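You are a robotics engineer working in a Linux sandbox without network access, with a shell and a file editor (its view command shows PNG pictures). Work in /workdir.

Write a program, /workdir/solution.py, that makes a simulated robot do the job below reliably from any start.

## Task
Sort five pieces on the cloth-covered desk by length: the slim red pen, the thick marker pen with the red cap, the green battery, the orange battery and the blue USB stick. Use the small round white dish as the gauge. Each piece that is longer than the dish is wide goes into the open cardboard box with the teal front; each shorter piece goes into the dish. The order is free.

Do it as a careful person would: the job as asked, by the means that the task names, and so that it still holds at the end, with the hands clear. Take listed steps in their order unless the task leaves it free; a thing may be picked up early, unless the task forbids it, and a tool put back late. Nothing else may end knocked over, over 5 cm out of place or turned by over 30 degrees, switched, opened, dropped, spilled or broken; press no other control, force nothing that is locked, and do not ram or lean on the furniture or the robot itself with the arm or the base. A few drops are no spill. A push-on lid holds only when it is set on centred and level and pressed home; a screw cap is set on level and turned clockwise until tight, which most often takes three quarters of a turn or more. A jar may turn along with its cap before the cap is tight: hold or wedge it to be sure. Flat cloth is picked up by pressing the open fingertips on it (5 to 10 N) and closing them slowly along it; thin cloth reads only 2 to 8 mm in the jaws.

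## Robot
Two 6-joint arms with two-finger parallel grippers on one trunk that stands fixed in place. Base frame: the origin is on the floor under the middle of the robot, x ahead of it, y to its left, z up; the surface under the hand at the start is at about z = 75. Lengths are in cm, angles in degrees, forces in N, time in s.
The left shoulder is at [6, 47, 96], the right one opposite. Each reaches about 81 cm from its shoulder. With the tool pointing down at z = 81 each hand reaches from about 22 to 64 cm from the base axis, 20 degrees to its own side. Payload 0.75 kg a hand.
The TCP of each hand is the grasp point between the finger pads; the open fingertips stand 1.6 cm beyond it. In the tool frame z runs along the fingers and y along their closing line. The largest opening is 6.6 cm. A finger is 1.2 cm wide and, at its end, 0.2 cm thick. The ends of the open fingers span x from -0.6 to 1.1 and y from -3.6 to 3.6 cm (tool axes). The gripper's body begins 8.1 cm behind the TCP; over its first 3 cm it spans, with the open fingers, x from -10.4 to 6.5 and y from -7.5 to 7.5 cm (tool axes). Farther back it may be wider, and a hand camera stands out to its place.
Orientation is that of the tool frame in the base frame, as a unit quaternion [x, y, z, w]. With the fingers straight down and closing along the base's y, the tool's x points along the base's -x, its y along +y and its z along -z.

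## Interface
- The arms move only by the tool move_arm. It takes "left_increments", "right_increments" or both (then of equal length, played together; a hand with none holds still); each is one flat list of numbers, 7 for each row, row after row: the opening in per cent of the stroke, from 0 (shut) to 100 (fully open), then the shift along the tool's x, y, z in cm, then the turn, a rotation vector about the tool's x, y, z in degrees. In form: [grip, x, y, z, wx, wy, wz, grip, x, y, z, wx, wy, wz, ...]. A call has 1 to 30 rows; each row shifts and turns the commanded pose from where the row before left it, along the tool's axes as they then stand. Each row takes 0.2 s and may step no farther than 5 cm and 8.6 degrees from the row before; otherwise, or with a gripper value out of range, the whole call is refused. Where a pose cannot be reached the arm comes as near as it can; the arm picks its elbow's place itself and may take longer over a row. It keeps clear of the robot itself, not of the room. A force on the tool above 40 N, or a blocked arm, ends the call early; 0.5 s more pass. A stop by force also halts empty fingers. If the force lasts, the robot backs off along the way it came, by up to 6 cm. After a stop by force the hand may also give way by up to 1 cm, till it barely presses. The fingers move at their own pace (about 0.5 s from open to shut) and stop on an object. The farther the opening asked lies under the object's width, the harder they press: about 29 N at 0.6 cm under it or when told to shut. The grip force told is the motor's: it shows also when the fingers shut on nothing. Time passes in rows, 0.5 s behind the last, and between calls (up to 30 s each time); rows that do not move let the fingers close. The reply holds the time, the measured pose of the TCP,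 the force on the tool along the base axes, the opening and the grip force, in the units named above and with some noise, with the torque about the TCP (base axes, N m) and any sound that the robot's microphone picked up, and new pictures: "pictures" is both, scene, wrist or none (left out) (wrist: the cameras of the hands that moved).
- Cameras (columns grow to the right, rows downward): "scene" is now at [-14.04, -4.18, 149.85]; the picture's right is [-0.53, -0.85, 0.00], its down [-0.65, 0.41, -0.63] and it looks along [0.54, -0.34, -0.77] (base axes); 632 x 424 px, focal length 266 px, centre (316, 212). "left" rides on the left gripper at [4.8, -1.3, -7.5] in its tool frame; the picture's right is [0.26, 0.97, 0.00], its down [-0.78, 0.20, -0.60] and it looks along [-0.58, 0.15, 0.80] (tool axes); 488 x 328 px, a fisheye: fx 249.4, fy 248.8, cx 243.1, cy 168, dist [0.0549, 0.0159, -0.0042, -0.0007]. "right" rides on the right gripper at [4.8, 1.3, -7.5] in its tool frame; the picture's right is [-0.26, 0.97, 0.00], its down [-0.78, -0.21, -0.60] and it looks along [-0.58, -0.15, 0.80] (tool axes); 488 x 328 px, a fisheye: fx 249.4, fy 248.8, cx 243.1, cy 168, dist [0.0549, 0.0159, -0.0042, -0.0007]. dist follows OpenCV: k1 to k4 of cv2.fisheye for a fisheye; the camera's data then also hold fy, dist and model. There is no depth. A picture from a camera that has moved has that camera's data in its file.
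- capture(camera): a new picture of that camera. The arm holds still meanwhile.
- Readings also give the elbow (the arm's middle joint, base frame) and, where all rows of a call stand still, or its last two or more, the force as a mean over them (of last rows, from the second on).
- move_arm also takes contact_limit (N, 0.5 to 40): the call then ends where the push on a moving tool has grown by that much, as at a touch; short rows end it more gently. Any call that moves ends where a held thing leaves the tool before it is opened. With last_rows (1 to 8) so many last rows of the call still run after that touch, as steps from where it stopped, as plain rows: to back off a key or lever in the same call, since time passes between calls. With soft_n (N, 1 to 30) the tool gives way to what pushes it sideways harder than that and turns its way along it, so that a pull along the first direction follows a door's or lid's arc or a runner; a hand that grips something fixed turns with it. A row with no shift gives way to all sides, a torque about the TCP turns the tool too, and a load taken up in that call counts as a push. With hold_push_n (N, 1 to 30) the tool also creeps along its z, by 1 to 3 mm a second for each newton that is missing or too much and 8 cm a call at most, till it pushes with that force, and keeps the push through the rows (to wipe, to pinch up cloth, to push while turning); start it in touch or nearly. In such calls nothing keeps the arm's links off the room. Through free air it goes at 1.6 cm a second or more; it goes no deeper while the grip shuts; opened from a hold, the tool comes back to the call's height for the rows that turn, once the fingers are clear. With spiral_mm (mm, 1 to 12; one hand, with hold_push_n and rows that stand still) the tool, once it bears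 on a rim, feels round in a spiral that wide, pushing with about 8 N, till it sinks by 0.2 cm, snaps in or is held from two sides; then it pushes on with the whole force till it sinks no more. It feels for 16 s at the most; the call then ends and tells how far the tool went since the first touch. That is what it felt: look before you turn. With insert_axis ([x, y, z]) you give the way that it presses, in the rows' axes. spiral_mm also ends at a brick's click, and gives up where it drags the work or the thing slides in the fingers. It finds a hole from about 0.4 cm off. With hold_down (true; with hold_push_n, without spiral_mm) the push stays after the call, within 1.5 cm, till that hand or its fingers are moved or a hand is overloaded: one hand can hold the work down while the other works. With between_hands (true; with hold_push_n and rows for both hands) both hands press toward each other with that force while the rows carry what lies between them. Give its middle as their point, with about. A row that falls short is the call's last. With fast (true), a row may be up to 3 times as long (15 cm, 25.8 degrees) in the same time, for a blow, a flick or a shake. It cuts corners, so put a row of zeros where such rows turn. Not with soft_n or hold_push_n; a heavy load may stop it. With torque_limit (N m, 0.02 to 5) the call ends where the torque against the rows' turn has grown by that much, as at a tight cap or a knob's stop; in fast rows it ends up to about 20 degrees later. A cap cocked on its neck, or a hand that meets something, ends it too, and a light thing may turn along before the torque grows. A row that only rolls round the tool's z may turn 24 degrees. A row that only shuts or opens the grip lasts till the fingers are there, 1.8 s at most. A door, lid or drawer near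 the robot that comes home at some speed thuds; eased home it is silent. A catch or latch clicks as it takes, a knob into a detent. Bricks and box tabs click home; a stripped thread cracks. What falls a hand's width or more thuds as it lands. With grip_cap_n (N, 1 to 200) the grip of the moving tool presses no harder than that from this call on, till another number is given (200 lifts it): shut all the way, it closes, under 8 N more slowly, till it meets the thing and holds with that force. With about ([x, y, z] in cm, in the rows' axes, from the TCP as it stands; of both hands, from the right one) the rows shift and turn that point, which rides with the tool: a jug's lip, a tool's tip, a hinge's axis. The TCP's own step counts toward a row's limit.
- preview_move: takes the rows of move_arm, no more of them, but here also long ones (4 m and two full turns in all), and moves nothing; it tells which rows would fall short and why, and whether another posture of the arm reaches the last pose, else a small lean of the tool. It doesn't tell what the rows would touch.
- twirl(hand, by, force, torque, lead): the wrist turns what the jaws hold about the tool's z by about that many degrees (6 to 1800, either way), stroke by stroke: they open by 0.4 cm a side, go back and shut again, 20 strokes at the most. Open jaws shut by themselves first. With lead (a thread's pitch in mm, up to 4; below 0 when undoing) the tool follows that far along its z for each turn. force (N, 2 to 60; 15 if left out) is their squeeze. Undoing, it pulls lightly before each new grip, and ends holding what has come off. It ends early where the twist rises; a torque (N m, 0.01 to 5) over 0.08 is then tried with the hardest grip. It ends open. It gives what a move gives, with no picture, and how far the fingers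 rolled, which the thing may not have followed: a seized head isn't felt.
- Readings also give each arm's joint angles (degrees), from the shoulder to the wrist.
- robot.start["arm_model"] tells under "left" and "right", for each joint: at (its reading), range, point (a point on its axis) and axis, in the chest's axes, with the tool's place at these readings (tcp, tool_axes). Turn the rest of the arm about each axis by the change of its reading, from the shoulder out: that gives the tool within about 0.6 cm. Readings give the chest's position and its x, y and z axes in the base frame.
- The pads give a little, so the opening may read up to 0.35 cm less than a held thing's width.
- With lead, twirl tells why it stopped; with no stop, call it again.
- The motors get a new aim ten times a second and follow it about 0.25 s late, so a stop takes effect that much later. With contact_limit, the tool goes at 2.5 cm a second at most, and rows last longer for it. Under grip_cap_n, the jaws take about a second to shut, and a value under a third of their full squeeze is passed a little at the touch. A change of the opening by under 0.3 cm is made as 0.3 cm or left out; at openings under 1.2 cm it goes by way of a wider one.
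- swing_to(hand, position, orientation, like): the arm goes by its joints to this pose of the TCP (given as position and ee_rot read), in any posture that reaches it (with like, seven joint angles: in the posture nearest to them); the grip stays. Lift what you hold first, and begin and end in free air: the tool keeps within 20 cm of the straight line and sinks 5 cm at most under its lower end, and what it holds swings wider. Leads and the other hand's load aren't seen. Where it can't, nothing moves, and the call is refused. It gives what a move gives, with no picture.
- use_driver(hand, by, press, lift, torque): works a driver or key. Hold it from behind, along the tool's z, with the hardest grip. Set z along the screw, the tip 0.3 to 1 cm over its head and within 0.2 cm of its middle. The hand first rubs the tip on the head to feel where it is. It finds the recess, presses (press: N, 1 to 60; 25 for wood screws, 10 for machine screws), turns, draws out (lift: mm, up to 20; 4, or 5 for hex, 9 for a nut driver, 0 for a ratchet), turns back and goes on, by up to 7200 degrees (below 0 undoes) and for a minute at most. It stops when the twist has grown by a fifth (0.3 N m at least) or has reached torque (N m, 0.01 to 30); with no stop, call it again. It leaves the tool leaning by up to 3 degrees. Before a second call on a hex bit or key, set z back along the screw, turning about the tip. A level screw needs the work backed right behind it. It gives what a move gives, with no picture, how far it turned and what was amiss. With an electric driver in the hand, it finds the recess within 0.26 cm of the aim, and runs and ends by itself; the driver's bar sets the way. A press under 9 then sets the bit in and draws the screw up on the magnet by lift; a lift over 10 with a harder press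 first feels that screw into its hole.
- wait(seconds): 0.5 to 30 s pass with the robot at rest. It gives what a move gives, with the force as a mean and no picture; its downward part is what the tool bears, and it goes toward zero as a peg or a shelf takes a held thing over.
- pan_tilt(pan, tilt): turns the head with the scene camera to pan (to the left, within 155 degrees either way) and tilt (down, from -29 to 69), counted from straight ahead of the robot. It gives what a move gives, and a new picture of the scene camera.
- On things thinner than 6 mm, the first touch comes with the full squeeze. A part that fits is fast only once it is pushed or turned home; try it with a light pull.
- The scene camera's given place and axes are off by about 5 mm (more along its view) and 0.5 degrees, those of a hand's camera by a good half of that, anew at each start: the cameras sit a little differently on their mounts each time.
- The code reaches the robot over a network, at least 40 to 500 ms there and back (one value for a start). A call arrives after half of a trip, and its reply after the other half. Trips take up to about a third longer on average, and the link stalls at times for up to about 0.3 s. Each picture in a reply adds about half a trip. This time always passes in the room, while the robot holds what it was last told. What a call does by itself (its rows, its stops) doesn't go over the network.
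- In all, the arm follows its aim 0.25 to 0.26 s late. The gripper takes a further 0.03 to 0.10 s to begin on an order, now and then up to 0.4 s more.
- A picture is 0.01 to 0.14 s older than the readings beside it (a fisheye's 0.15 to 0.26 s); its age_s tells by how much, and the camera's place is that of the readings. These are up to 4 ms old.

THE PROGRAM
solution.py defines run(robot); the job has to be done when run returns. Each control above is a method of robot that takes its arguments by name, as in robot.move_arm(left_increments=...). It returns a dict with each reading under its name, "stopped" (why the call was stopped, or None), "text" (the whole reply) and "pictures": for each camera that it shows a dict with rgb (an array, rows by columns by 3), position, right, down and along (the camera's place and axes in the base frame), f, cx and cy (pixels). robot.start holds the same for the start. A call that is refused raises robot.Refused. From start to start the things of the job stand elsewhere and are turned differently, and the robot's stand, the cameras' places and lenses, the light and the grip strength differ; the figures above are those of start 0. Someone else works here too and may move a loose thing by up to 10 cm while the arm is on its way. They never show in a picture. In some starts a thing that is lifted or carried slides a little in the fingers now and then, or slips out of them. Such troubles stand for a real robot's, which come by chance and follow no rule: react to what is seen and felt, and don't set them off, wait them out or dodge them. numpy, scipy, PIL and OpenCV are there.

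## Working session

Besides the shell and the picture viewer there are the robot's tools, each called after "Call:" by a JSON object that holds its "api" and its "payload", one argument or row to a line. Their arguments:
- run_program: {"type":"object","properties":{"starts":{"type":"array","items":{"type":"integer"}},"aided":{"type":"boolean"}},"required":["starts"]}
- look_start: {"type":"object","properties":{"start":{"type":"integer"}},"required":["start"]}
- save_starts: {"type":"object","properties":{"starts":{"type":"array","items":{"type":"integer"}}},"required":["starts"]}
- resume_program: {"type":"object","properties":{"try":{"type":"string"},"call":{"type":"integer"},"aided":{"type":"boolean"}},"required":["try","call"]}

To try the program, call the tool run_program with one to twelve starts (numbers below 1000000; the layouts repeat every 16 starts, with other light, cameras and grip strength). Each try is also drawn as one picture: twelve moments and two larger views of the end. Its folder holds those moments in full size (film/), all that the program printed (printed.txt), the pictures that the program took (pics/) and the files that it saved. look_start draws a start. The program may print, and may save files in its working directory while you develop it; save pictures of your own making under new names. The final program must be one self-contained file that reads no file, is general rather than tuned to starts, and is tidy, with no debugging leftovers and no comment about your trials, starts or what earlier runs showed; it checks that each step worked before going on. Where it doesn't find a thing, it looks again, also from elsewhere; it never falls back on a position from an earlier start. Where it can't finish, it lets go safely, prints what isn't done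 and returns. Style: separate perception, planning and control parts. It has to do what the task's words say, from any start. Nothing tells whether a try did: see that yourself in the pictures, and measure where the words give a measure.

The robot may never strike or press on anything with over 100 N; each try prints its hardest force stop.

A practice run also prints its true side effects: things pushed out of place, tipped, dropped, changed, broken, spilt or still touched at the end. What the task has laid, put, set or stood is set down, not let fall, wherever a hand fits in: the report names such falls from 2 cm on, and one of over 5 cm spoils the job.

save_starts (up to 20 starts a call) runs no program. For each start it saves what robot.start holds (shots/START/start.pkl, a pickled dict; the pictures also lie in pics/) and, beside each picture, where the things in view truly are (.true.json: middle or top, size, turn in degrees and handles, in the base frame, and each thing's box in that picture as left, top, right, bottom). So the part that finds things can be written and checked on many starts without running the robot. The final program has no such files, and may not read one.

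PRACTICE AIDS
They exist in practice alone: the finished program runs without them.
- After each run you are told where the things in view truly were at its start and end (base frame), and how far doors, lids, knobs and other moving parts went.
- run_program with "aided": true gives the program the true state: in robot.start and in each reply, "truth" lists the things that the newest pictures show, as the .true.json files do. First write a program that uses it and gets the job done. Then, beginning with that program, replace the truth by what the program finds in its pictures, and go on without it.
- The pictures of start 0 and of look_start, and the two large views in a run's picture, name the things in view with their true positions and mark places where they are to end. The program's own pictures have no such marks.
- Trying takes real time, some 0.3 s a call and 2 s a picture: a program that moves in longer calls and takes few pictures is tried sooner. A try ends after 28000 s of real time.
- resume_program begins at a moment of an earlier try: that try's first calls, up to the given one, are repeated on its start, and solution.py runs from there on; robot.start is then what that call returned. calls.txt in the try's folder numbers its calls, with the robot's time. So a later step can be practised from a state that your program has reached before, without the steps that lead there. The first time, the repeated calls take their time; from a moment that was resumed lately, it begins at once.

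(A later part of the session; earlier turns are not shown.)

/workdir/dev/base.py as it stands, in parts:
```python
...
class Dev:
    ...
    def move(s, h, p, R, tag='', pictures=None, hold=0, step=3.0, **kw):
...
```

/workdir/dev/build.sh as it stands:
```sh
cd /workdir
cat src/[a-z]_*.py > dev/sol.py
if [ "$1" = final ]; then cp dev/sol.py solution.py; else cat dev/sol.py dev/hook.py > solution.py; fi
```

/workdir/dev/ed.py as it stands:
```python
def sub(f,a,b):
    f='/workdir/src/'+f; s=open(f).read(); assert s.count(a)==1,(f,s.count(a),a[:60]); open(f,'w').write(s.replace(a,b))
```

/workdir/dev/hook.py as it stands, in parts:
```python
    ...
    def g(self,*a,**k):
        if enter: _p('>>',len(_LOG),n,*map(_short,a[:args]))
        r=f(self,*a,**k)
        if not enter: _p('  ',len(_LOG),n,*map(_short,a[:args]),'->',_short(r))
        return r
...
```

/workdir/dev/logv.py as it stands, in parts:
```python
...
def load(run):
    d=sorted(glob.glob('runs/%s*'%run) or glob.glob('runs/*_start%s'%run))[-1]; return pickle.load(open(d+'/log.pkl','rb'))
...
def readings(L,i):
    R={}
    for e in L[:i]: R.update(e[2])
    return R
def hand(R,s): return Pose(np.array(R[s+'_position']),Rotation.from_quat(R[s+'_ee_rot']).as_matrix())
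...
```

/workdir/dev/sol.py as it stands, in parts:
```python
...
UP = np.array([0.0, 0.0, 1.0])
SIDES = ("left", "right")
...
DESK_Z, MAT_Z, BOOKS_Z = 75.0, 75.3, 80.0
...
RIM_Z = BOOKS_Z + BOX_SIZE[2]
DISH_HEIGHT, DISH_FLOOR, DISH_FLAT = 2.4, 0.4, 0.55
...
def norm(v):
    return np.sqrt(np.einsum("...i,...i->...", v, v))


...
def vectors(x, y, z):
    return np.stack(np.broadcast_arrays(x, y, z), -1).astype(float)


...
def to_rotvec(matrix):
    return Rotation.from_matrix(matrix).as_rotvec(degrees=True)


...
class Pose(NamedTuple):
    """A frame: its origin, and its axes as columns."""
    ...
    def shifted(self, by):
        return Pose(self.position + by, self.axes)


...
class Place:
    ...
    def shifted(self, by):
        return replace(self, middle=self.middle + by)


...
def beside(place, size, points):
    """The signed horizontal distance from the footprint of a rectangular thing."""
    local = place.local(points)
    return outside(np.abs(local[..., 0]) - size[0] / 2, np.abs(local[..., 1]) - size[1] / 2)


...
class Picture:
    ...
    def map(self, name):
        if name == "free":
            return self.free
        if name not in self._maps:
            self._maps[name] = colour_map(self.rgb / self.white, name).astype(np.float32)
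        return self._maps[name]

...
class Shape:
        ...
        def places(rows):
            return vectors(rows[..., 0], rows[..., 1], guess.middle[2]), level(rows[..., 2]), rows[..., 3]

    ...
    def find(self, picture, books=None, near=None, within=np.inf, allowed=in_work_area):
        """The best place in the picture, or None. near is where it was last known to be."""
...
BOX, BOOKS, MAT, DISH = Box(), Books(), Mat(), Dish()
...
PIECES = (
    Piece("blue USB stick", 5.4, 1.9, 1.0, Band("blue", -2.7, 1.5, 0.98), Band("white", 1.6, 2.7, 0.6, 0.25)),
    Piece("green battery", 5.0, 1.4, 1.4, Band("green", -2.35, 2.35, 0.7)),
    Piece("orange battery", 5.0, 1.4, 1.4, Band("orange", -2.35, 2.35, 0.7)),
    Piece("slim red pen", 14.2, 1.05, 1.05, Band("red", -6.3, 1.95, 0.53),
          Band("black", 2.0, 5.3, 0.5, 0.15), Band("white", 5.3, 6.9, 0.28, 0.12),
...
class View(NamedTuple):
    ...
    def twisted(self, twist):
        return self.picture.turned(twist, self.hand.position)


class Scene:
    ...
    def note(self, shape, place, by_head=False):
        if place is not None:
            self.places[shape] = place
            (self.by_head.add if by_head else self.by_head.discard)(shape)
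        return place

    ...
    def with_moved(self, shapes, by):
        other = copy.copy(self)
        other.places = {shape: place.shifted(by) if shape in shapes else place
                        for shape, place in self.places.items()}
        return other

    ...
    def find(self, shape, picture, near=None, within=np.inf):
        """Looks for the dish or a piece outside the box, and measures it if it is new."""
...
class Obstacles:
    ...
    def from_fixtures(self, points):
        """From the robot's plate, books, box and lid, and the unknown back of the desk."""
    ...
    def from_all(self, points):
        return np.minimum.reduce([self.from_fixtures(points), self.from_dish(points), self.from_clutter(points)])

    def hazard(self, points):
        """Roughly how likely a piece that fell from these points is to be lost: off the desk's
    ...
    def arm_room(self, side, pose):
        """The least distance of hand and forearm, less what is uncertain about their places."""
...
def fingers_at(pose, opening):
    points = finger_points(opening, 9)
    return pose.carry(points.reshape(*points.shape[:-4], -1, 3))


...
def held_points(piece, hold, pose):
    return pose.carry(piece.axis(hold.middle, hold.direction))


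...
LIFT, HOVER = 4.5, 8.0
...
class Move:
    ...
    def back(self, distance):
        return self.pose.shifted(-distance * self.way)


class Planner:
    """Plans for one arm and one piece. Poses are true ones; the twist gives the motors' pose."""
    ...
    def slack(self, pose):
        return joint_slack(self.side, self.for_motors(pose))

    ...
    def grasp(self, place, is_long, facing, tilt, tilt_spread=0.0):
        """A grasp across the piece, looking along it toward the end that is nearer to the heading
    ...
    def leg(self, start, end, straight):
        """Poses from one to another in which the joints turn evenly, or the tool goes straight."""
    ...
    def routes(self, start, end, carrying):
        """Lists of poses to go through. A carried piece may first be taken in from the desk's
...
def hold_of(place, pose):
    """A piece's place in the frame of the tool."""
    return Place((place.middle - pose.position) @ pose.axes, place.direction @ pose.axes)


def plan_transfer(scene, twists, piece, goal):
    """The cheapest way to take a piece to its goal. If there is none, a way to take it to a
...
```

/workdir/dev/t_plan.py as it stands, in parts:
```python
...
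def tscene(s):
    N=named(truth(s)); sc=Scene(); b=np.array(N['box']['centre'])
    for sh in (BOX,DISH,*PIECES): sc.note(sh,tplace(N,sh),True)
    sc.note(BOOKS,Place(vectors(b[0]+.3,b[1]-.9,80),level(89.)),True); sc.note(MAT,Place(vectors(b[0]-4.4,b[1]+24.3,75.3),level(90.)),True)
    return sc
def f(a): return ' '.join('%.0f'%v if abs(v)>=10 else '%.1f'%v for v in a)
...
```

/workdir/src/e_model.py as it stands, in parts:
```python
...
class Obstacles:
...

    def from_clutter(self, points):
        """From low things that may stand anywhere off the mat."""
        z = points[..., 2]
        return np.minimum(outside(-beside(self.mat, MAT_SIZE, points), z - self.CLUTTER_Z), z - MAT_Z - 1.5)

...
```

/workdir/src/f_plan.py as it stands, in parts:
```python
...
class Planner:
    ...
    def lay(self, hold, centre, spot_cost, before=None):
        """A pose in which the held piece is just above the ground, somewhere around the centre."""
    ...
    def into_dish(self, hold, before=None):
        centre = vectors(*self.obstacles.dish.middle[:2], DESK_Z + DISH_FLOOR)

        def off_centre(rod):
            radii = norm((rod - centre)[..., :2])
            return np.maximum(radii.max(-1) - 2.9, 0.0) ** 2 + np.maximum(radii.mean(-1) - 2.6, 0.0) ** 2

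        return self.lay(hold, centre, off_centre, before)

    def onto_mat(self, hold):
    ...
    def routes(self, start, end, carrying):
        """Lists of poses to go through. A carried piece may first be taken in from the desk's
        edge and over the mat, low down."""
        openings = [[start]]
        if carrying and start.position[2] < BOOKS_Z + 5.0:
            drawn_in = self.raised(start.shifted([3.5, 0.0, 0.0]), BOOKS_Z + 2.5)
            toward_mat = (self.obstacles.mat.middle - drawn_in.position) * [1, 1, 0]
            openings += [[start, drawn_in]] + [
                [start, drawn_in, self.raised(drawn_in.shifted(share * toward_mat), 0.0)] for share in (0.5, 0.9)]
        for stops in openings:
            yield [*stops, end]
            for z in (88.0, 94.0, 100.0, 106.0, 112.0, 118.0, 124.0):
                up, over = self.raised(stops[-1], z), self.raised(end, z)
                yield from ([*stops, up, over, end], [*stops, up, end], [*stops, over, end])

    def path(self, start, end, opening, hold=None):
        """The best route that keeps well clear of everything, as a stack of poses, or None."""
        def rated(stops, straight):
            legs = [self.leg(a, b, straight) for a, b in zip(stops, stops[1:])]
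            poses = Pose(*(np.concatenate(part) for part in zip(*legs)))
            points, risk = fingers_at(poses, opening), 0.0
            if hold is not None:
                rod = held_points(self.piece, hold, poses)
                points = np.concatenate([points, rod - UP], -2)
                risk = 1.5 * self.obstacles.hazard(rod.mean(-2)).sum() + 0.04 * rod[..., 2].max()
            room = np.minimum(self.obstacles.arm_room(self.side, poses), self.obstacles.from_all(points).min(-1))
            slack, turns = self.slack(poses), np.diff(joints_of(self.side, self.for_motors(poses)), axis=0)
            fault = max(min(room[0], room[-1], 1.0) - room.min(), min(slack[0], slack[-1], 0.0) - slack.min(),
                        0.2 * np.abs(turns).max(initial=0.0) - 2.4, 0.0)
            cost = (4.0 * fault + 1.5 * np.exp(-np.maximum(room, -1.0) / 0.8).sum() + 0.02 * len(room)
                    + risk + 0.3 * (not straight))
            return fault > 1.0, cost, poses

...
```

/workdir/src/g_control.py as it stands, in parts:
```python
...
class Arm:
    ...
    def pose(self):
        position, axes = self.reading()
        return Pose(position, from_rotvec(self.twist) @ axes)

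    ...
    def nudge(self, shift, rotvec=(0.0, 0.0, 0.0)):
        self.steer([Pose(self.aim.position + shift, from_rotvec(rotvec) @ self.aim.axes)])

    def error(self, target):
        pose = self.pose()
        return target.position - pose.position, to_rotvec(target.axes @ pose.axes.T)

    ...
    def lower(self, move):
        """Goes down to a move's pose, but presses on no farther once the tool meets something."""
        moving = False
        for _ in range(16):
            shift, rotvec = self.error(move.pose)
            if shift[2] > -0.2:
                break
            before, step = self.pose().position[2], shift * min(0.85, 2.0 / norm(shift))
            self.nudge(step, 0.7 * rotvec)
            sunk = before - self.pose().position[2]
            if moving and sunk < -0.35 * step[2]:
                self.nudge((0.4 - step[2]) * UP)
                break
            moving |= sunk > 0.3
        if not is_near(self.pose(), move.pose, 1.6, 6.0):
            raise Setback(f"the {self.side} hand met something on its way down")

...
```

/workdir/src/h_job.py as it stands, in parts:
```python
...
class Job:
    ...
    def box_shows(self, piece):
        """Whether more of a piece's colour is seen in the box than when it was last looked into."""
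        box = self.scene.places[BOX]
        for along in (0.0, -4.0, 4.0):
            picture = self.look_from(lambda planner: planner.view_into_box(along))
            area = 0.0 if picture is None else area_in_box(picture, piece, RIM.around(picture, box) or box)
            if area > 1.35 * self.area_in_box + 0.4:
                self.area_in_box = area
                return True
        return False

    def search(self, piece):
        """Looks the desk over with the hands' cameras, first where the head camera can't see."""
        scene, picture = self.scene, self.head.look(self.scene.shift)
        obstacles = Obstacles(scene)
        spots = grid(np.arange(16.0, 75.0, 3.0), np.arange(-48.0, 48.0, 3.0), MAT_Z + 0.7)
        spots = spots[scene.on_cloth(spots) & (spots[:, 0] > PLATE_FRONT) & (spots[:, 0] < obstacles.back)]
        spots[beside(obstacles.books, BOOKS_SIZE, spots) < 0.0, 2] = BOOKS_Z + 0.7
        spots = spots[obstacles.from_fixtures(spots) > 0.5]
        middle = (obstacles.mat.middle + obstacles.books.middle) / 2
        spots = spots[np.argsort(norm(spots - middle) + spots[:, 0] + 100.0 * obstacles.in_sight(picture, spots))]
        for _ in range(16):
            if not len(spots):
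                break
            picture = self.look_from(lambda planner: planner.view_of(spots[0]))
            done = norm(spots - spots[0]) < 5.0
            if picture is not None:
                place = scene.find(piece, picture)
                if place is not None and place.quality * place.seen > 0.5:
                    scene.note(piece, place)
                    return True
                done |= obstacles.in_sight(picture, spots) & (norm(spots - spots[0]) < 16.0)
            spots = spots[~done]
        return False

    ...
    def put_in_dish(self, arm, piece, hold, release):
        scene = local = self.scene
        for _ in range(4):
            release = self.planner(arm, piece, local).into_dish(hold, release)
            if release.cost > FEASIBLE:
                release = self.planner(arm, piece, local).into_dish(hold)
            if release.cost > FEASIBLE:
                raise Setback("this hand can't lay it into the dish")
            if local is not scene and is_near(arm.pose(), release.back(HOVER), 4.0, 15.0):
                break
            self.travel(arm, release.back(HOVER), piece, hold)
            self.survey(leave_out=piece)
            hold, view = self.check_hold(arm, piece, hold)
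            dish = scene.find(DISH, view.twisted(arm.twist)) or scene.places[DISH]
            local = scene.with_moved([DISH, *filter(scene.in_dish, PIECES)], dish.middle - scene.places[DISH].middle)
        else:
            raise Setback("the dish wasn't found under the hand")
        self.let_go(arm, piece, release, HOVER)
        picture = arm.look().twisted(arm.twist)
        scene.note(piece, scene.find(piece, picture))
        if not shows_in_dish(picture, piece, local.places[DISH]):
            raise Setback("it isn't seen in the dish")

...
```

```bash
cd /workdir; cat > /tmp/e.py <<'E'
import sys; sys.path.insert(0,'dev')
from ed import sub
sub('g_control.py','''        moving = False
        for _ in range(16):
            shift, rotvec = self.error(move.pose)
            if shift[2] > -0.2:
                break
            before, step = self.pose().position[2], shift * min(0.85, 2.0 / norm(shift))
            self.nudge(step, 0.7 * rotvec)
            sunk = before - self.pose().position[2]
            if moving and sunk < -0.35 * step[2]:
                self.nudge((0.4 - step[2]) * UP)
                break
            moving |= sunk > 0.3
''','''        for _ in range(16):
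            shift, rotvec = self.error(move.pose)
            if shift[2] > -0.2:
                break
            before, step = self.pose().position[2], shift * min(0.85, 2.0 / norm(shift))
            sagging = before < self.aim.position[2] - 0.2
            self.nudge(step, 0.7 * rotvec)
            if not sagging and before - self.pose().position[2] < -0.35 * step[2]:
                self.nudge((0.4 - step[2]) * UP)
                break
''')
sub('h_job.py','1.35 * self.area_in_box + 0.4','1.22 * self.area_in_box + 0.25')
sub('e_model.py','''    def from_clutter(self, points):''','''    def overlap(self, points, radius):
        """How far discs around the points reach over the pieces, seen from above."""
        return sum((np.maximum(radius - beside(place, (piece.length, piece.width), points), 0.0)
                    for piece, place in self.pieces), np.zeros(points.shape[:-1]))

    def from_clutter(self, points):''')
sub('f_plan.py','''        centre = vectors(*self.obstacles.dish.middle[:2], DESK_Z + DISH_FLOOR)

        def off_centre(rod):
            radii = norm((rod - centre)[..., :2])
            return np.maximum(radii.max(-1) - 2.9, 0.0) ** 2 + np.maximum(radii.mean(-1) - 2.6, 0.0) ** 2

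        return self.lay(hold, centre, off_centre, before)
''','''        """Lays the piece near the dish's middle, beside those that are there already."""
        centre = vectors(*self.obstacles.dish.middle[:2], DESK_Z + DISH_FLOOR)

        def untidy(rod):
            radii = norm((rod - centre)[..., :2])
            return (np.maximum(radii.max(-1) - 3.0, 0.0) ** 2 + np.maximum(radii.mean(-1) - 2.6, 0.0) ** 2
                    + 1.5 * self.obstacles.overlap(rod, self.piece.width / 2 + 0.3).mean(-1))

        return self.lay(hold, centre, untidy, before)
''')
sub('h_job.py','''            dish = scene.find(DISH, view.twisted(arm.twist)) or scene.places[DISH]
            local = scene.with_moved([DISH, *filter(scene.in_dish, PIECES)], dish.middle - scene.places[DISH].middle)
''','''            offset = (scene.find(DISH, view.twisted(arm.twist)) or scene.places[DISH]).middle - scene.places[DISH].middle
            local = scene.with_moved([DISH, *filter(scene.in_dish, PIECES)], offset)
''')
sub('h_job.py','''        scene.note(piece, scene.find(piece, picture))
        if not shows_in_dish''','''        place = scene.find(piece, picture)
        scene.note(piece, place and place.shifted(-offset), by_head=True)
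        if not shows_in_dish''')
E
python /tmp/e.py; sh dev/build.sh; python dev/t_plan.py 0 1 2 3 4 5 6 7 8 9 10 11 12 13 14 15 | grep dish
```

```text
0 blue U r dish g0.5 90 0.0 -0.0 4.7 | r1.1 64 9.9 -1.1 0.2 0.4 1.1 | 26/115 9/90 1s
0 green  r dish g0.4 90 15 -0.2 4.4 | r1.8 64 14 2.6 -1.8 0.8 1.6 | 27/115 5/89 1s
0 orange r dish g1.0 -3.0 15 -6.5 3.6 | r1.7 62 16 -5.3 1.7 -0.9 1.6 | 24/115 22/90 1s
1 blue U l dish g0.7 -90 0.0 -0.0 4.5 | r1.3 -62 14 3.7 0.3 -0.3 1.1 | 19/115 9/90 1s
1 green  l dish g0.4 -90 15 0.0 4.4 | r1.7 -63 20 -1.4 -1.4 -1.1 1.4 | 18/115 8/89 1s
1 orange l dish g0.4 -69 15 0.0 4.4 | r2.0 -61 18 7.5 1.9 0.8 1.6 | 21/115 7/89 1s
2 blue U l dish g0.6 -90 15 0.0 4.8 | r1.1 -37 25 0.7 0.4 -0.3 1.0 | 18/115 15/89 1s
2 green  l dish g0.4 -90 15 0.0 4.4 | r1.9 -38 23 -2.8 -0.8 -1.8 1.6 | 19/115 15/90 1s
2 orange l dish g0.4 -26 15 0.0 4.4 | r2.0 -36 23 6.4 1.5 1.3 1.5 | 22/115 7/89 1s
3 blue U l dish g0.8 -90 15 -0.0 4.3 | r1.1 -43 26 1.2 0.4 -0.3 1.0 | 19/115 12/89 1s
3 green  l dish g0.4 -90 15 0.0 4.4 | r1.9 -44 23 -2.9 -1.0 -1.6 1.6 | 20/115 13/89 1s
3 orange l dish g0.7 -128 15 5.0 4.3 | r1.9 -40 24 4.4 1.7 1.2 1.5 | 24/115 21/90 1s
4 blue U l dish g0.7 -90 15 0.0 4.6 | r1.5 -45 31 1.1 0.3 -0.2 1.2 | 21/115 12/89 1s
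4 green  l dish g0.4 -90 15 0.0 4.4 | r2.3 -46 30 -1.5 -1.1 -1.6 1.7 | 21/115 13/89 1s
4 orange l dish g1.5 25 15 -11 3.3 | r2.0 -43 30 3.0 1.7 1.1 1.5 | 27/115 21/90 1s
5 blue U l dish g0.6 -90 15 0.0 4.8 | r1.1 -37 25 0.9 0.4 -0.3 1.1 | 18/115 15/89 1s
5 green  l dish g0.4 -90 15 0.0 4.4 | r1.9 -37 23 -2.4 -0.8 -1.8 1.6 | 19/115 16/90 1s
5 orange l dish g0.4 -60 15 0.0 4.4 | r2.0 -34 24 4.7 1.5 1.3 1.6 | 22/115 6/89 1s
6 blue U r dish g0.7 90 28 0.0 4.9 | r1.3 21 32 -1.6 0.2 0.0 1.1 | 26/115 22/89 1s
6 green  r dish g1.3 90 28 -7.2 4.1 | r2.0 20 30 -3.9 0.7 -1.9 1.4 | 29/116 21/89 1s
6 orange r dish g0.7 43 28 -1.1 4.4 | r2.2 22 34 2.4 -0.5 1.9 1.6 | 27/115 10/94 1s
7 blue U l dish g0.5 90 0.0 0.0 4.9 | r1.5 -46 18 0.7 0.2 -0.3 1.3 | 31/115 33/90 1s
7 green  l dish g0.4 -90 15 0.0 4.4 | r1.9 -47 20 -0.5 -1.3 -1.6 1.6 | 20/115 13/90 1s
7 orange l dish g0.4 -11 15 -0.0 4.4 | r1.9 -46 20 8.1 1.5 1.2 1.5 | 25/115 11/89 1s
8 blue U r dish g0.5 90 15 0.0 4.9 | r1.1 24 23 -0.0 0.3 0.2 1.1 | 26/115 15/89 1s
8 green  r dish g0.6 90 28 -1.0 4.4 | r1.8 24 25 -5.3 0.6 -1.8 1.5 | 27/115 20/89 1s
8 orange r dish g0.4 -14 15 -0.0 4.4 | r2.2 32 28 0.8 -0.5 1.9 1.7 | 26/115 13/89 1s
9 blue U l dish g0.9 -90 28 -0.0 4.9 | r1.5 -25 37 -0.3 0.2 -0.1 1.2 | 20/115 24/89 1s
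9 green  l dish g0.8 -90 28 0.2 4.4 | r2.2 -24 34 1.1 0.9 1.7 1.6 | 20/115 23/89 1s
9 orange l dish g0.7 -110 28 2.2 4.4 | r2.2 -26 35 -3.9 -0.8 -1.8 1.5 | 23/115 23/89 1s
10 blue U l dish g0.6 -90 15 0.0 4.8 | r1.2 -39 27 -0.1 0.3 -0.3 1.1 | 19/115 14/89 1s
10 green  l dish g0.4 -90 15 0.0 4.4 | r2.1 -42 26 -1.8 -0.9 -1.7 1.6 | 20/115 14/90 1s
10 orange l dish g0.7 -69 28 -2.0 4.4 | r1.8 -39 26 4.9 1.1 1.6 1.5 | 23/115 9/89 1s
11 blue U l dish g0.5 90 0.0 0.0 4.9 | r1.5 -46 18 0.7 0.2 -0.3 1.3 | 31/115 33/90 1s
11 green  l dish g0.4 -90 15 0.0 4.4 | r1.9 -47 20 -0.5 -1.3 -1.6 1.6 | 20/115 13/90 1s
11 orange l dish g0.4 -14 15 0.0 4.4 | r1.9 -46 20 7.3 1.5 1.1 1.5 | 22/115 11/89 1s
12 blue U l dish g0.6 -90 15 -0.0 4.6 | r1.5 -45 31 0.7 0.3 -0.2 1.2 | 21/115 12/89 1s
12 green  l dish g0.4 -90 15 0.0 4.4 | r2.3 -46 29 -2.0 -1.1 -1.6 1.7 | 21/115 13/89 1s
12 orange l dish g0.8 17 28 -3.8 4.4 | r1.8 -45 29 3.9 1.4 1.3 1.5 | 27/115 21/89 1s
13 blue U l dish g1.1 -90 28 -0.0 4.6 | r1.6 -24 38 -0.3 0.2 -0.1 1.1 | 20/115 25/89 1s
13 green  l dish g0.8 -90 28 0.2 4.4 | r2.2 -24 35 1.6 1.0 1.7 1.6 | 20/115 24/89 1s
13 orange l dish g0.7 -41 28 0.0 4.4 | r2.3 -26 36 -6.0 -0.6 -1.9 1.6 | 23/115 8/88 1s
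14 blue U l dish g0.5 -90 0.0 0.0 4.9 | r1.2 -61 13 4.1 0.4 -0.3 1.1 | 19/115 9/90 1s
14 green  l dish g0.4 -90 15 0.0 4.4 | r1.6 -62 17 -3.1 -1.5 -0.9 1.4 | 18/115 9/89 1s
14 orange l dish g0.6 39 15 -2.9 4.4 | r1.9 -61 17 8.5 1.9 0.9 1.5 | 23/115 29/90 1s
15 blue U l dish g0.5 90 0.0 0.0 4.9 | r1.1 -65 10.0 0.7 0.1 -0.5 1.1 | 32/115 38/90 1s
15 green  l dish g0.4 -90 15 -0.0 4.4 | r1.9 -66 17 -1.2 -1.8 -0.9 1.6 | 19/115 8/89 1s
15 orange l dish g0.6 -96 28 -0.1 4.4 | r1.8 -65 23 6.9 1.6 1.0 1.5 | 23/115 9/88 1s
```

```bash
cd /workdir; cat > dev/t_room.py <<'E'
from t_plan import *
Z={s:np.zeros(3) for s in SIDES}
for s in map(int,sys.argv[1:]):
    sc=tscene(s)
    for p in PIECES[3:]:
        T=plan_transfer(sc,Z,p,BOX)
        if T.goal is not BOX: print(s,p.name,'mat'); continue
        pl=Planner(sc,T.side,Z[T.side],p); h=hold_of(sc.places[p],T.grasp.pose); O=pl.obstacles
        rise=RIM_Z+3.5-held_points(p,h,T.release.pose)[:,2].min()
        P=pl.path(T.grasp.back(LIFT),T.release.back(rise),p.width,h)
        rod=held_points(p,h,P); fi=fingers_at(P,p.width)
        r=O.from_fixtures(rod).min(-1); g=O.from_fixtures(fi).min(-1); a=O.arm_room(T.side,P)
        print(s,p.name[:5],T.side[0],'n',len(r),'rod %.1f@%d fing %.1f@%d arm %.1f@%d'%(r.min(),r.argmin(),g.min(),g.argmin(),a.min(),a.argmin()),'rod:',f(r[::2]))
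E
python dev/t_room.py 0 1 2 3 4 5 6 7 8 9 10 11 12 13 14 15
```

```text
0 slim  r n 42 rod 3.5@41 fing 3.8@14 arm 2.6@13 rod: 5.5 7.8 9.8 9.1 9.2 8.7 7.5 6.5 5.8 6.3 6.2 5.2 5.2 5.9 7.0 8.2 9.6 11 13 9.0 5.1
0 thick r n 24 rod 2.3@20 fing 3.1@0 arm 1.9@0 rod: 4.0 6.0 9.1 9.0 7.8 6.8 5.8 4.8 3.7 2.7 2.3 3.0
1 slim  l n 26 rod 3.5@25 fing 4.6@13 arm 7.3@0 rod: 8.9 9.0 11 9.5 9.5 6.7 4.6 5.6 5.9 4.9 4.9 7.4 4.8
1 thick r n 25 rod 3.5@24 fing 4.6@5 arm 1.3@3 rod: 6.5 6.8 8.4 7.5 6.8 6.0 6.5 8.6 12 14 10 6.8 3.5
2 slim  l n 25 rod 1.8@22 fing 5.1@16 arm 7.3@2 rod: 9.9 10 12 13 14 13 10 7.0 5.8 5.4 3.9 1.8 3.5
2 thick r n 20 rod 3.4@11 fing 3.2@6 arm 0.8@3 rod: 5.3 5.7 7.3 6.1 5.0 3.8 3.7 6.0 8.5 5.1
3 slim  l n 22 rod 1.7@19 fing 5.2@14 arm 7.2@1 rod: 7.8 9.3 11 13 11 8.2 5.8 5.8 5.1 3.1 2.4
3 thick r n 22 rod 1.3@18 fing 3.7@10 arm 3.0@6 rod: 6.1 7.9 9.2 9.5 8.3 6.7 5.3 4.0 2.4 1.3 2.7
4 slim  r n 36 rod 3.2@19 fing 4.4@15 arm 1.6@11 rod: 4.8 6.4 9.1 8.5 8.9 9.2 8.1 7.0 6.6 4.0 3.4 5.0 6.7 8.5 11 13 9.0 5.1
4 thick r n 22 rod 1.4@18 fing 3.7@10 arm 3.1@6 rod: 6.1 7.9 9.2 9.7 8.2 6.6 5.5 4.2 2.7 1.4 2.7
5 slim  l n 24 rod 3.5@23 fing 4.3@11 arm 7.1@6 rod: 6.7 7.4 8.0 8.6 6.7 4.4 5.1 5.7 5.1 5.0 7.7 5.0
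5 thick l n 43 rod 1.6@1 fing 1.4@1 arm 4.4@1 rod: 2.9 3.6 7.5 7.5 8.0 8.5 7.7 7.4 7.5 7.6 7.1 6.5 6.0 5.5 4.8 4.1 3.5 2.8 2.4 2.4 2.9 3.5
6 slim  r n 30 rod 2.1@21 fing 7.0@1 arm 5.9@1 rod: 6.6 7.7 9.5 11 13 12 13 9.1 5.7 2.9 2.1 2.2 2.5 2.9 3.2
6 thick r n 20 rod 3.5@19 fing 4.0@6 arm 1.3@3 rod: 6.4 6.8 8.2 6.9 6.0 5.2 4.5 6.1 8.5 5.1
7 slim  r n 27 rod 2.3@19 fing 5.3@0 arm 5.2@0 rod: 6.1 8.5 11 11 12 9.1 6.2 3.6 2.6 2.3 2.3 2.6 3.0 3.5
7 thick r n 22 rod 1.3@18 fing 3.7@10 arm 3.0@6 rod: 6.1 7.9 9.2 9.5 8.3 6.7 5.3 4.0 2.4 1.3 2.7
8 slim  r n 29 rod 2.6@22 fing 8.1@0 arm 3.3@1 rod: 2.7 3.8 5.7 8.1 8.1 8.4 7.6 5.0 3.1 2.8 2.8 2.6 2.7 3.0 3.5
8 thick r n 20 rod 1.6@16 fing 3.8@9 arm 3.1@4 rod: 6.3 8.8 9.6 8.8 7.0 5.8 4.7 3.3 1.6 2.6
9 slim  l n 25 rod 3.5@24 fing 5.6@13 arm 5.5@1 rod: 8.5 9.0 12 10 10 7.6 5.7 6.5 6.5 5.0 6.2 6.4 3.5
9 thick r n 29 rod 1.7@21 fing 5.3@0 arm 4.7@0 rod: 4.4 7.6 11 9.3 6.1 3.4 2.8 3.1 2.8 2.1 1.8 1.7 2.1 2.8 3.5
10 slim  l n 42 rod 3.4@10 fing 5.5@20 arm 6.0@3 rod: 4.2 3.6 4.9 4.3 3.6 3.4 3.5 3.7 4.1 4.7 5.3 5.6 5.7 5.7 5.5 5.0 4.6 4.7 5.9 7.7 5.0
10 thick r n 24 rod 2.0@19 fing 4.5@0 arm 3.4@0 rod: 5.2 8.2 11 10 8.7 7.3 6.0 4.7 3.4 2.3 2.1 3.0
11 slim  l n 39 rod 3.5@38 fing 6.3@20 arm 7.7@6 rod: 7.4 6.5 5.5 6.6 7.4 7.3 7.3 7.5 7.7 7.8 7.0 6.8 6.4 6.1 5.4 4.6 4.9 6.6 6.3 3.5
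11 thick r n 20 rod 1.3@16 fing 4.0@9 arm 2.9@5 rod: 6.4 7.3 9.4 9.7 8.1 6.4 4.7 3.0 1.3 2.6
12 slim  r n 34 rod 3.3@30 fing 8.4@0 arm 7.1@1 rod: 8.4 10 11 11 13 13 13 13 15 12 9.1 6.7 5.4 4.4 3.6 3.3 3.5
12 thick r n 29 rod 2.9@24 fing 5.3@0 arm 3.8@0 rod: 4.2 7.4 9.8 9.9 11 8.5 6.8 6.1 5.8 4.6 3.7 3.1 2.9 3.1 3.5
13 slim  l n 23 rod 3.5@22 fing 4.7@11 arm 5.6@1 rod: 6.1 7.4 7.9 8.5 6.1 4.5 5.8 5.8 4.4 6.2 6.5 3.5
13 thick r n 36 rod 1.6@1 fing 1.0@1 arm 0.9@1 rod: 2.8 3.6 7.4 7.4 8.0 8.6 7.9 7.5 7.5 6.9 6.3 5.7 5.0 4.2 3.4 2.7 2.5 3.2
14 slim  l n 27 rod 3.5@26 fing 4.7@14 arm 6.6@1 rod: 6.9 7.9 9.6 10 11 9.3 6.3 5.4 5.5 4.6 3.7 5.9 6.1 3.5
14 thick l n 33 rod 1.7@26 fing 5.3@0 arm 3.6@0 rod: 6.3 8.6 11 11 8.3 5.9 4.3 4.0 4.2 3.7 2.9 2.3 1.9 1.7 1.8 2.6 3.5
15 slim  r n 38 rod 3.5@37 fing 4.1@11 arm 2.1@10 rod: 6.6 7.3 7.0 7.7 8.2 7.3 6.5 6.1 7.0 6.6 5.5 6.1 7.2 8.3 9.6 11 13 9.0 5.2
15 thick r n 24 rod 2.0@20 fing 1.8@0 arm 1.2@0 rod: 3.0 4.4 8.0 10 9.9 8.5 7.0 5.6 4.1 2.6 2.0 2.9
```

```bash
cd /workdir; cat > dev/t_lag.py <<'E'
from logv import *
for d in sorted(glob.glob('runs/%s_*'%sys.argv[1])):
    L=pickle.load(open(d+'/log.pkl','rb'))
    for i in range(2,len(L)):
        n,k,r,st=L[i-1]
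        if n!='move_arm': continue
        s='left' if 'left_increments' in k else 'right'; rows=len(k[s+'_increments'])//7
        if rows<8 or (L[i][0]=='move_arm' and rows==30): continue
        R=readings(L,i); h=hand(R,s); a=st['aim'][s]; dp=norm(h.position-a[0]); dr=norm(to_rotvec(h.axes@a[1].T))
        if dp>3.2 or dr>6: print(d[-3:],i,s,rows,'dt %.1f'%(R['time_s']-readings(L,i-1)['time_s']),'dp %.1f dr %.0f'%(dp,dr),'w%.1f'%R[s+'_width'],np.array(readings(L,i-1)[s+'_joint angles']).round(),np.array(R[s+'_joint angles']).round(),np.array(readings(L,i+1)[s+'_joint angles']).round())
E
python dev/t_lag.py 011; python dev/t_lag.py 010; python - <<'E'
import pickle
L=pickle.load(open('/workdir/runs/011_start133/log.pkl','rb'))
for i in (199,200): print(L[i][2]['text'][:900], len(L[i][1].get('left_increments',[]))//7)
E
```

```text
time_s: 298.7
left_position: [42.93, -7.61, 102.15]
left_ee_rot: [-0.364, 0.804, -0.405, -0.238]
left_ft_force: [17.9, -18.5, 0.8]
left_ft_torque: [0.26, 0.08, -0.38]
left_width: 1.9
left_finger_force: 32.9
left_joint angles: [44.6, 41.6, 0.0, 50.7, 50.5, 57.5, 76.6]
left_elbow: [23.39, 29.91, 114.49]
right_position: [29.97, -47.45, 116.65]
right_ee_rot: [0.003, 1.0, 0.011, -0.002]
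right_ft_force: [1.7, 0.2, -0.1]
right_ft_torque: [0.02, -0.04, -0.01]
right_width: 6.59
right_finger_force: 0.0
right_joint angles: [-2.2, -18.9, 0.0, 88.9, 1.4, 110.4, -1.5]
right_elbow: [1.91, -46.8, 126.32]
left joints allow a turn about the tool's z of: [250.0, -90.0]
chest position: [-0.01, 0.0, 95.99]
chest axes: [[1.0, 0.0, 0.0], [0.0, 1.0, 0.0], [0.0, 0.0, 1.0]]
head pan, tilt: [-2.9, 52.0] 30
time_s: 300.9
left_position: [46.17, -10.28, 104.96]
left_ee_rot: [0.63, -0.523, 0.416, 0.397]
left_ft_force: [20.0, -18.6, -0.3]
left_ft_torque: [0.15, 0.03, -0.41]
left_width: 1.9
left_finger_force: 33.2
left_joint angles: [45.4, 41.4, 0.0, 54.0, 65.3, 39.6, 110.1]
left_elbow: [23.11, 29.69, 114.59]
right_position: [29.96, -47.44, 116.64]
right_ee_rot: [0.003, 1.0, 0.011, -0.002]
right_ft_force: [1.6, 0.6, 0.3]
right_ft_torque: [0.0, -0.03, -0.05]
right_width: 6.59
right_finger_force: 0.1
right_joint angles: [-2.2, -19.0, 0.0, 88.9, 1.4, 110.4, -1.5]
right_elbow: [1.91, -46.8, 126.32]
left joints allow a turn about the tool's z of: [280.0, -60.0]
chest position: [-0.01, 0.0, 95.99]
chest axes: [[1.0, 0.0, 0.0], [0.0, 1.0, 0.0], [0.0, 0.0, 1.0]]
head pan, tilt: [-2.9, 52.0] 7
```

```bash
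cd /workdir; cat > /tmp/e.py <<'E'
import sys; sys.path.insert(0,'dev')
from ed import sub
sub('f_plan.py','''                risk = 1.5 * self.obstacles.hazard(rod.mean(-2)).sum() + 0.04 * rod[..., 2].max()
''','''                risk = (1.5 * self.obstacles.hazard(rod.mean(-2)).sum() + 0.04 * rod[..., 2].max()
                        + 8.0 * np.exp(-self.obstacles.from_fixtures(rod).min(-1) / 0.9).sum())
''')
E
python /tmp/e.py; sh dev/build.sh; python dev/t_room.py 0 1 2 3 4 5 6 7 8 9 10 11 12 13 14 15
```

```text
0 slim  r n 42 rod 3.5@41 fing 3.8@14 arm 2.6@13 rod: 5.5 7.8 9.8 9.1 9.2 8.7 7.5 6.5 5.8 6.3 6.2 5.2 5.2 5.9 7.0 8.2 9.6 11 13 9.0 5.1
0 thick r n 24 rod 2.3@20 fing 3.1@0 arm 1.9@0 rod: 4.0 6.0 9.1 9.0 7.8 6.8 5.8 4.8 3.7 2.7 2.3 3.0
1 slim  l n 26 rod 3.5@25 fing 4.6@13 arm 7.3@0 rod: 8.9 9.0 11 9.5 9.5 6.7 4.6 5.6 5.9 4.9 4.9 7.4 4.8
1 thick r n 25 rod 3.5@24 fing 4.6@5 arm 1.3@3 rod: 6.5 6.8 8.4 7.5 6.8 6.0 6.5 8.6 12 14 10 6.8 3.5
2 slim  l n 26 rod 3.5@25 fing 5.1@14 arm 7.3@2 rod: 9.9 10 12 11 10 9.1 6.1 5.7 6.3 5.3 4.8 7.7 5.0
2 thick r n 20 rod 3.4@11 fing 3.2@6 arm 0.8@3 rod: 5.3 5.7 7.3 6.1 5.0 3.8 3.7 6.0 8.5 5.1
3 slim  l n 23 rod 3.5@22 fing 4.9@10 arm 7.2@1 rod: 7.8 9.4 8.6 8.3 5.8 4.7 6.0 5.9 4.6 6.3 6.3 3.5
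3 thick r n 25 rod 3.5@24 fing 4.1@5 arm 0.7@2 rod: 5.6 6.5 8.2 6.6 6.4 6.0 6.6 8.7 12 14 10 6.8 3.5
4 slim  r n 36 rod 3.2@19 fing 4.4@15 arm 1.6@11 rod: 4.8 6.4 9.1 8.5 8.9 9.2 8.1 7.0 6.6 4.0 3.4 5.0 6.7 8.5 11 13 9.0 5.1
4 thick r n 25 rod 3.5@24 fing 4.0@4 arm 0.7@2 rod: 5.7 6.7 8.1 6.5 6.6 6.5 7.0 8.8 12 14 10 6.8 3.5
5 slim  l n 25 rod 3.5@24 fing 5.1@13 arm 7.8@1 rod: 6.7 7.7 11 9.3 9.0 6.3 4.9 6.1 6.0 4.7 6.4 6.3 3.5
5 thick l n 46 rod 1.6@1 fing 1.4@1 arm 4.4@1 rod: 2.9 3.6 7.5 7.6 8.0 10 13 13 13 12 12 11 11 9.8 8.9 8.0 6.9 5.8 4.8 3.9 3.2 3.0 3.5
6 slim  r n 35 rod 3.5@34 fing 7.0@1 arm 5.9@1 rod: 6.6 8.0 11 12 12 13 12 11 13 12 9.2 7.0 5.7 4.8 4.1 3.8 3.7 3.5
6 thick r n 20 rod 3.5@19 fing 4.0@6 arm 1.3@3 rod: 6.4 6.8 8.2 6.9 6.0 5.2 4.5 6.1 8.5 5.1
7 slim  r n 31 rod 3.3@27 fing 4.3@1 arm 2.2@2 rod: 5.3 5.7 8.6 8.3 7.9 9.6 12 10 8.2 6.8 5.7 4.7 3.9 3.4 3.4 3.5
7 thick r n 25 rod 3.5@24 fing 4.1@5 arm 0.7@2 rod: 5.6 6.5 8.2 6.6 6.4 6.0 6.6 8.7 12 14 10 6.8 3.5
8 slim  r n 30 rod 2.7@0 fing 8.1@0 arm 3.3@1 rod: 2.7 4.2 6.1 5.9 6.3 8.7 12 9.6 7.8 6.7 5.7 5.1 4.4 3.9 3.6
8 thick r n 25 rod 3.5@24 fing 3.9@4 arm 0.7@2 rod: 5.7 6.9 8.1 6.4 6.7 6.9 7.3 8.9 12 14 10 6.8 3.5
9 slim  l n 25 rod 3.5@24 fing 5.6@13 arm 5.5@1 rod: 8.5 9.0 12 10 10 7.6 5.7 6.5 6.5 5.0 6.2 6.4 3.5
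9 thick r n 32 rod 2.8@27 fing 5.2@0 arm 4.7@0 rod: 4.4 7.5 11 11 12 10.0 8.2 7.2 7.0 6.1 5.0 4.1 3.4 2.9 2.8 3.3
10 slim  l n 40 rod 3.4@8 fing 5.6@19 arm 6.6@3 rod: 4.1 4.0 5.8 4.0 3.4 3.5 3.8 4.2 4.7 5.2 5.5 5.5 5.5 5.3 4.8 4.4 4.7 5.9 7.7 5.0
10 thick r n 25 rod 3.5@24 fing 3.7@5 arm 0.6@2 rod: 4.6 5.9 7.8 6.2 6.0 5.6 6.5 8.7 12 14 10 6.8 3.5
11 slim  l n 37 rod 3.5@36 fing 7.0@19 arm 8.2@36 rod: 7.4 7.3 7.9 9.2 8.9 8.9 9.0 9.1 8.9 7.9 7.6 7.1 6.6 5.9 4.9 5.0 6.6 6.3 3.5
11 thick r n 25 rod 3.5@24 fing 4.6@5 arm 1.2@3 rod: 6.3 6.8 8.5 7.8 7.0 6.2 6.6 8.6 12 14 10 6.8 3.5
12 slim  r n 34 rod 3.3@30 fing 8.4@0 arm 7.1@1 rod: 8.4 10 11 11 13 13 13 13 15 12 9.1 6.7 5.4 4.4 3.6 3.3 3.5
12 thick r n 29 rod 2.9@24 fing 5.3@0 arm 3.8@0 rod: 4.2 7.4 9.8 9.9 11 8.5 6.8 6.1 5.8 4.6 3.7 3.1 2.9 3.1 3.5
13 slim  l n 23 rod 3.5@22 fing 4.7@11 arm 5.6@1 rod: 6.1 7.4 7.9 8.5 6.1 4.5 5.8 5.8 4.4 6.2 6.5 3.5
13 thick r n 34 rod 2.7@29 fing 4.4@0 arm 4.4@0 rod: 4.9 7.8 11 11 12 10 9.0 7.9 7.6 6.9 5.9 5.0 4.2 3.4 2.8 2.7 3.3
14 slim  l n 27 rod 3.5@26 fing 4.7@14 arm 6.6@1 rod: 6.9 7.9 9.6 10 11 9.3 6.3 5.4 5.5 4.6 3.7 5.9 6.1 3.5
14 thick l n 36 rod 2.7@31 fing 5.3@0 arm 3.7@0 rod: 6.4 8.3 11 13 14 12 11 9.2 8.3 8.0 7.3 6.1 5.1 4.2 3.4 2.8 2.7 3.3
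15 slim  r n 38 rod 3.5@37 fing 4.1@11 arm 2.1@10 rod: 6.6 7.3 7.0 7.7 8.2 7.3 6.5 6.1 7.0 6.6 5.5 6.1 7.2 8.3 9.6 11 13 9.0 5.2
15 thick r n 24 rod 2.2@20 fing 1.8@0 arm 1.1@1 rod: 3.1 4.5 8.0 9.9 10 10 9.2 7.8 6.1 4.1 2.2 2.8
```

```bash
cd /workdir; cat > /tmp/e.py <<'E'
import sys; sys.path.insert(0,'dev')
from ed import sub
sub('f_plan.py','4.0 * fault + 1.5 * np.exp','4.0 * fault + 3.0 * np.exp')
sub('f_plan.py','start.shifted([3.5, 0.0, 0.0])','start.shifted([2.3, 0.0, 0.0])')
E
python /tmp/e.py; sh dev/build.sh; python dev/t_room.py 0 1 2 3 4 5 6 7 8 9 10 11 12 13 14 15 | cut -c1-60; python dev/t_carry.py 0 1 2 3 4 5 6 7 8 9 10 11 12 13 14 15 > /tmp/carry.txt; grep -n "save(" dev/t_carry.py
```

```text
0 slim  r n 43 rod 3.5@42 fing 3.8@15 arm 2.6@14 rod: 4.9 6.
0 thick r n 27 rod 3.2@23 fing 3.1@0 arm 1.9@0 rod: 3.9 5.9 
1 slim  l n 24 rod 3.5@23 fing 4.2@11 arm 7.0@0 rod: 9.2 9.0
1 thick r n 25 rod 3.5@24 fing 4.6@5 arm 1.3@3 rod: 6.5 6.8 
2 slim  l n 26 rod 3.5@25 fing 5.1@14 arm 7.6@7 rod: 10 10 1
2 thick r n 25 rod 3.5@24 fing 4.3@5 arm 1.6@2 rod: 5.5 6.3 
3 slim  l n 23 rod 3.5@22 fing 4.9@10 arm 7.5@1 rod: 7.8 9.4
3 thick r n 25 rod 3.5@24 fing 4.1@5 arm 0.7@2 rod: 5.6 6.5 
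4 slim  r n 36 rod 3.0@19 fing 4.3@12 arm 2.6@10 rod: 4.7 6.
4 thick r n 25 rod 3.5@24 fing 4.0@4 arm 0.7@2 rod: 5.7 6.7 
5 slim  l n 24 rod 3.5@23 fing 4.3@11 arm 7.3@6 rod: 6.9 7.4
5 thick l n 46 rod 2.6@1 fing 2.3@1 arm 5.6@1 rod: 3.5 4.1 8
6 slim  r n 36 rod 3.5@35 fing 7.4@1 arm 6.0@1 rod: 6.6 7.7 
6 thick r n 20 rod 3.5@19 fing 4.0@6 arm 1.3@3 rod: 6.4 6.8 
7 slim  r n 34 rod 3.4@30 fing 4.4@1 arm 3.2@1 rod: 5.5 6.4 
7 thick r n 25 rod 3.5@24 fing 4.1@5 arm 0.7@2 rod: 5.6 6.5 
8 slim  r n 29 rod 3.4@0 fing 9.1@0 arm 4.5@0 rod: 3.4 6.3 6
8 thick r n 25 rod 3.5@24 fing 3.9@4 arm 0.7@2 rod: 5.7 6.9 
9 slim  l n 26 rod 3.5@25 fing 5.6@14 arm 6.0@1 rod: 8.7 8.9
9 thick r n 32 rod 2.8@27 fing 5.2@0 arm 4.7@0 rod: 4.4 7.5 
10 slim  l n 40 rod 3.4@8 fing 5.6@19 arm 6.6@3 rod: 4.1 4.0
10 thick r n 25 rod 3.5@24 fing 3.7@5 arm 0.6@2 rod: 4.6 5.9
11 slim  l n 37 rod 3.5@36 fing 7.0@19 arm 8.2@36 rod: 7.4 7
11 thick r n 25 rod 3.5@24 fing 4.6@5 arm 1.2@3 rod: 6.3 6.8
12 slim  r n 34 rod 3.3@30 fing 7.9@0 arm 6.7@0 rod: 7.8 10 
12 thick r n 29 rod 2.9@24 fing 5.3@0 arm 3.8@0 rod: 4.2 7.4
13 slim  l n 24 rod 3.5@23 fing 4.9@11 arm 5.8@1 rod: 6.1 7.
13 thick r n 34 rod 2.7@29 fing 4.4@0 arm 4.4@0 rod: 4.9 7.8
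14 slim  l n 25 rod 3.5@24 fing 4.4@12 arm 6.7@1 rod: 6.9 7.
14 thick l n 36 rod 2.7@31 fing 5.3@0 arm 3.7@0 rod: 6.4 8.3
15 slim  r n 38 rod 3.5@37 fing 4.1@11 arm 2.1@10 rod: 6.6 7
15 thick r n 24 rod 2.2@20 fing 1.8@0 arm 1.1@1 rod: 3.1 4.5
18:save('v/m.png',montage(ims,4))
```

```bash
cd /workdir; cat > dev/t_routes.py <<'E'
from t_plan import *
Z={s:np.zeros(3) for s in SIDES}
s=int(sys.argv[1]); p=PIECES[int(sys.argv[2])]
sc=tscene(s); T=plan_transfer(sc,Z,p,BOX)
pl=Planner(sc,T.side,Z[T.side],p); h=hold_of(sc.places[p],T.grasp.pose); O=pl.obstacles
rise=RIM_Z+3.5-held_points(p,h,T.release.pose)[:,2].min(); a=T.grasp.back(LIFT); b=T.release.back(rise); out=[]
print('box',O.box.middle,'mat',O.mat.middle,'grasp',T.grasp.numbers)
for stops in pl.routes(a,b,True):
  for st in (True,False):
    legs=[pl.leg(x,y,st) for x,y in zip(stops,stops[1:])]; P=Pose(*(np.concatenate(q) for q in zip(*legs)))
    rod=held_points(p,h,P); pts=np.concatenate([fingers_at(P,p.width),rod-UP],-2)
    ar=O.arm_room(T.side,P); room=np.minimum(ar,O.from_all(pts).min(-1))
    hz=1.5*O.hazard(rod.mean(-2)).sum(); rr=8*np.exp(-O.from_fixtures(rod).min(-1)/.9).sum(); rm=3*np.exp(-np.maximum(room,-1)/.8).sum()
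    sl=pl.slack(P).min()
    out.append((hz+rr+rm+.04*rod[...,2].max()+.02*len(room),'hz %.1f rod %.1f room %.1f minarm %.1f slack %.0f st%d '%(hz,rr,rm,ar.min(),sl,st)+' '.join('(%.0f %.0f %.0f)'%tuple(x.position) for x in stops)))
for c,l in sorted(out)[:14]: print('%.1f'%c,l)
E
python dev/t_routes.py 3 4
```

```text
box [ 40.7 -16.1  93.7] mat [36.3  8.2 75.3] grasp [-90.   0.]
17.1 hz 8.5 rod 0.3 room 3.0 minarm 0.7 slack 15 st1 (26 -9 81) (41 -17 118) (41 -17 106)
19.0 hz 5.6 rod 0.7 room 7.7 minarm 0.1 slack 18 st1 (26 -9 81) (41 -17 112) (41 -17 106)
19.3 hz 11.8 rod 0.2 room 1.6 minarm 1.3 slack 11 st1 (26 -9 81) (41 -17 124) (41 -17 106)
20.9 hz 10.3 rod 3.3 room 2.5 minarm 3.6 slack 10 st1 (26 -9 81) (26 -9 94) (41 -17 106)
21.1 hz 11.7 rod 2.6 room 2.1 minarm 3.5 slack 14 st0 (26 -9 81) (26 -9 94) (41 -17 106)
21.2 hz 10.5 rod 2.0 room 3.8 minarm 1.3 slack 1 st1 (26 -9 81) (28 -9 82) (28 -9 100) (41 -17 106)
21.5 hz 10.6 rod 3.4 room 2.6 minarm 3.6 slack 10 st1 (26 -9 81) (26 -9 94) (41 -17 106) (41 -17 106)
21.5 hz 13.9 rod 1.5 room 1.3 minarm 3.6 slack 2 st1 (26 -9 81) (26 -9 100) (41 -17 106)
21.7 hz 11.9 rod 2.7 room 2.2 minarm 3.5 slack 14 st0 (26 -9 81) (26 -9 94) (41 -17 106) (41 -17 106)
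21.8 hz 10.8 rod 2.2 room 4.0 minarm 1.3 slack 1 st1 (26 -9 81) (28 -9 82) (28 -9 100) (41 -17 106) (41 -17 106)
22.1 hz 14.1 rod 1.6 room 1.4 minarm 3.6 slack 2 st1 (26 -9 81) (26 -9 100) (41 -17 106) (41 -17 106)
22.4 hz 9.0 rod 3.4 room 5.1 minarm 1.3 slack 13 st0 (26 -9 81) (28 -9 82) (28 -9 94) (41 -17 106)
22.4 hz 7.4 rod 5.8 room 4.4 minarm 3.0 slack 16 st1 (26 -9 81) (26 -9 88) (41 -17 106)
22.4 hz 13.5 rod 0.9 room 3.0 minarm 1.3 slack -9 st1 (26 -9 81) (28 -9 82) (28 -9 106) (41 -17 106)
```

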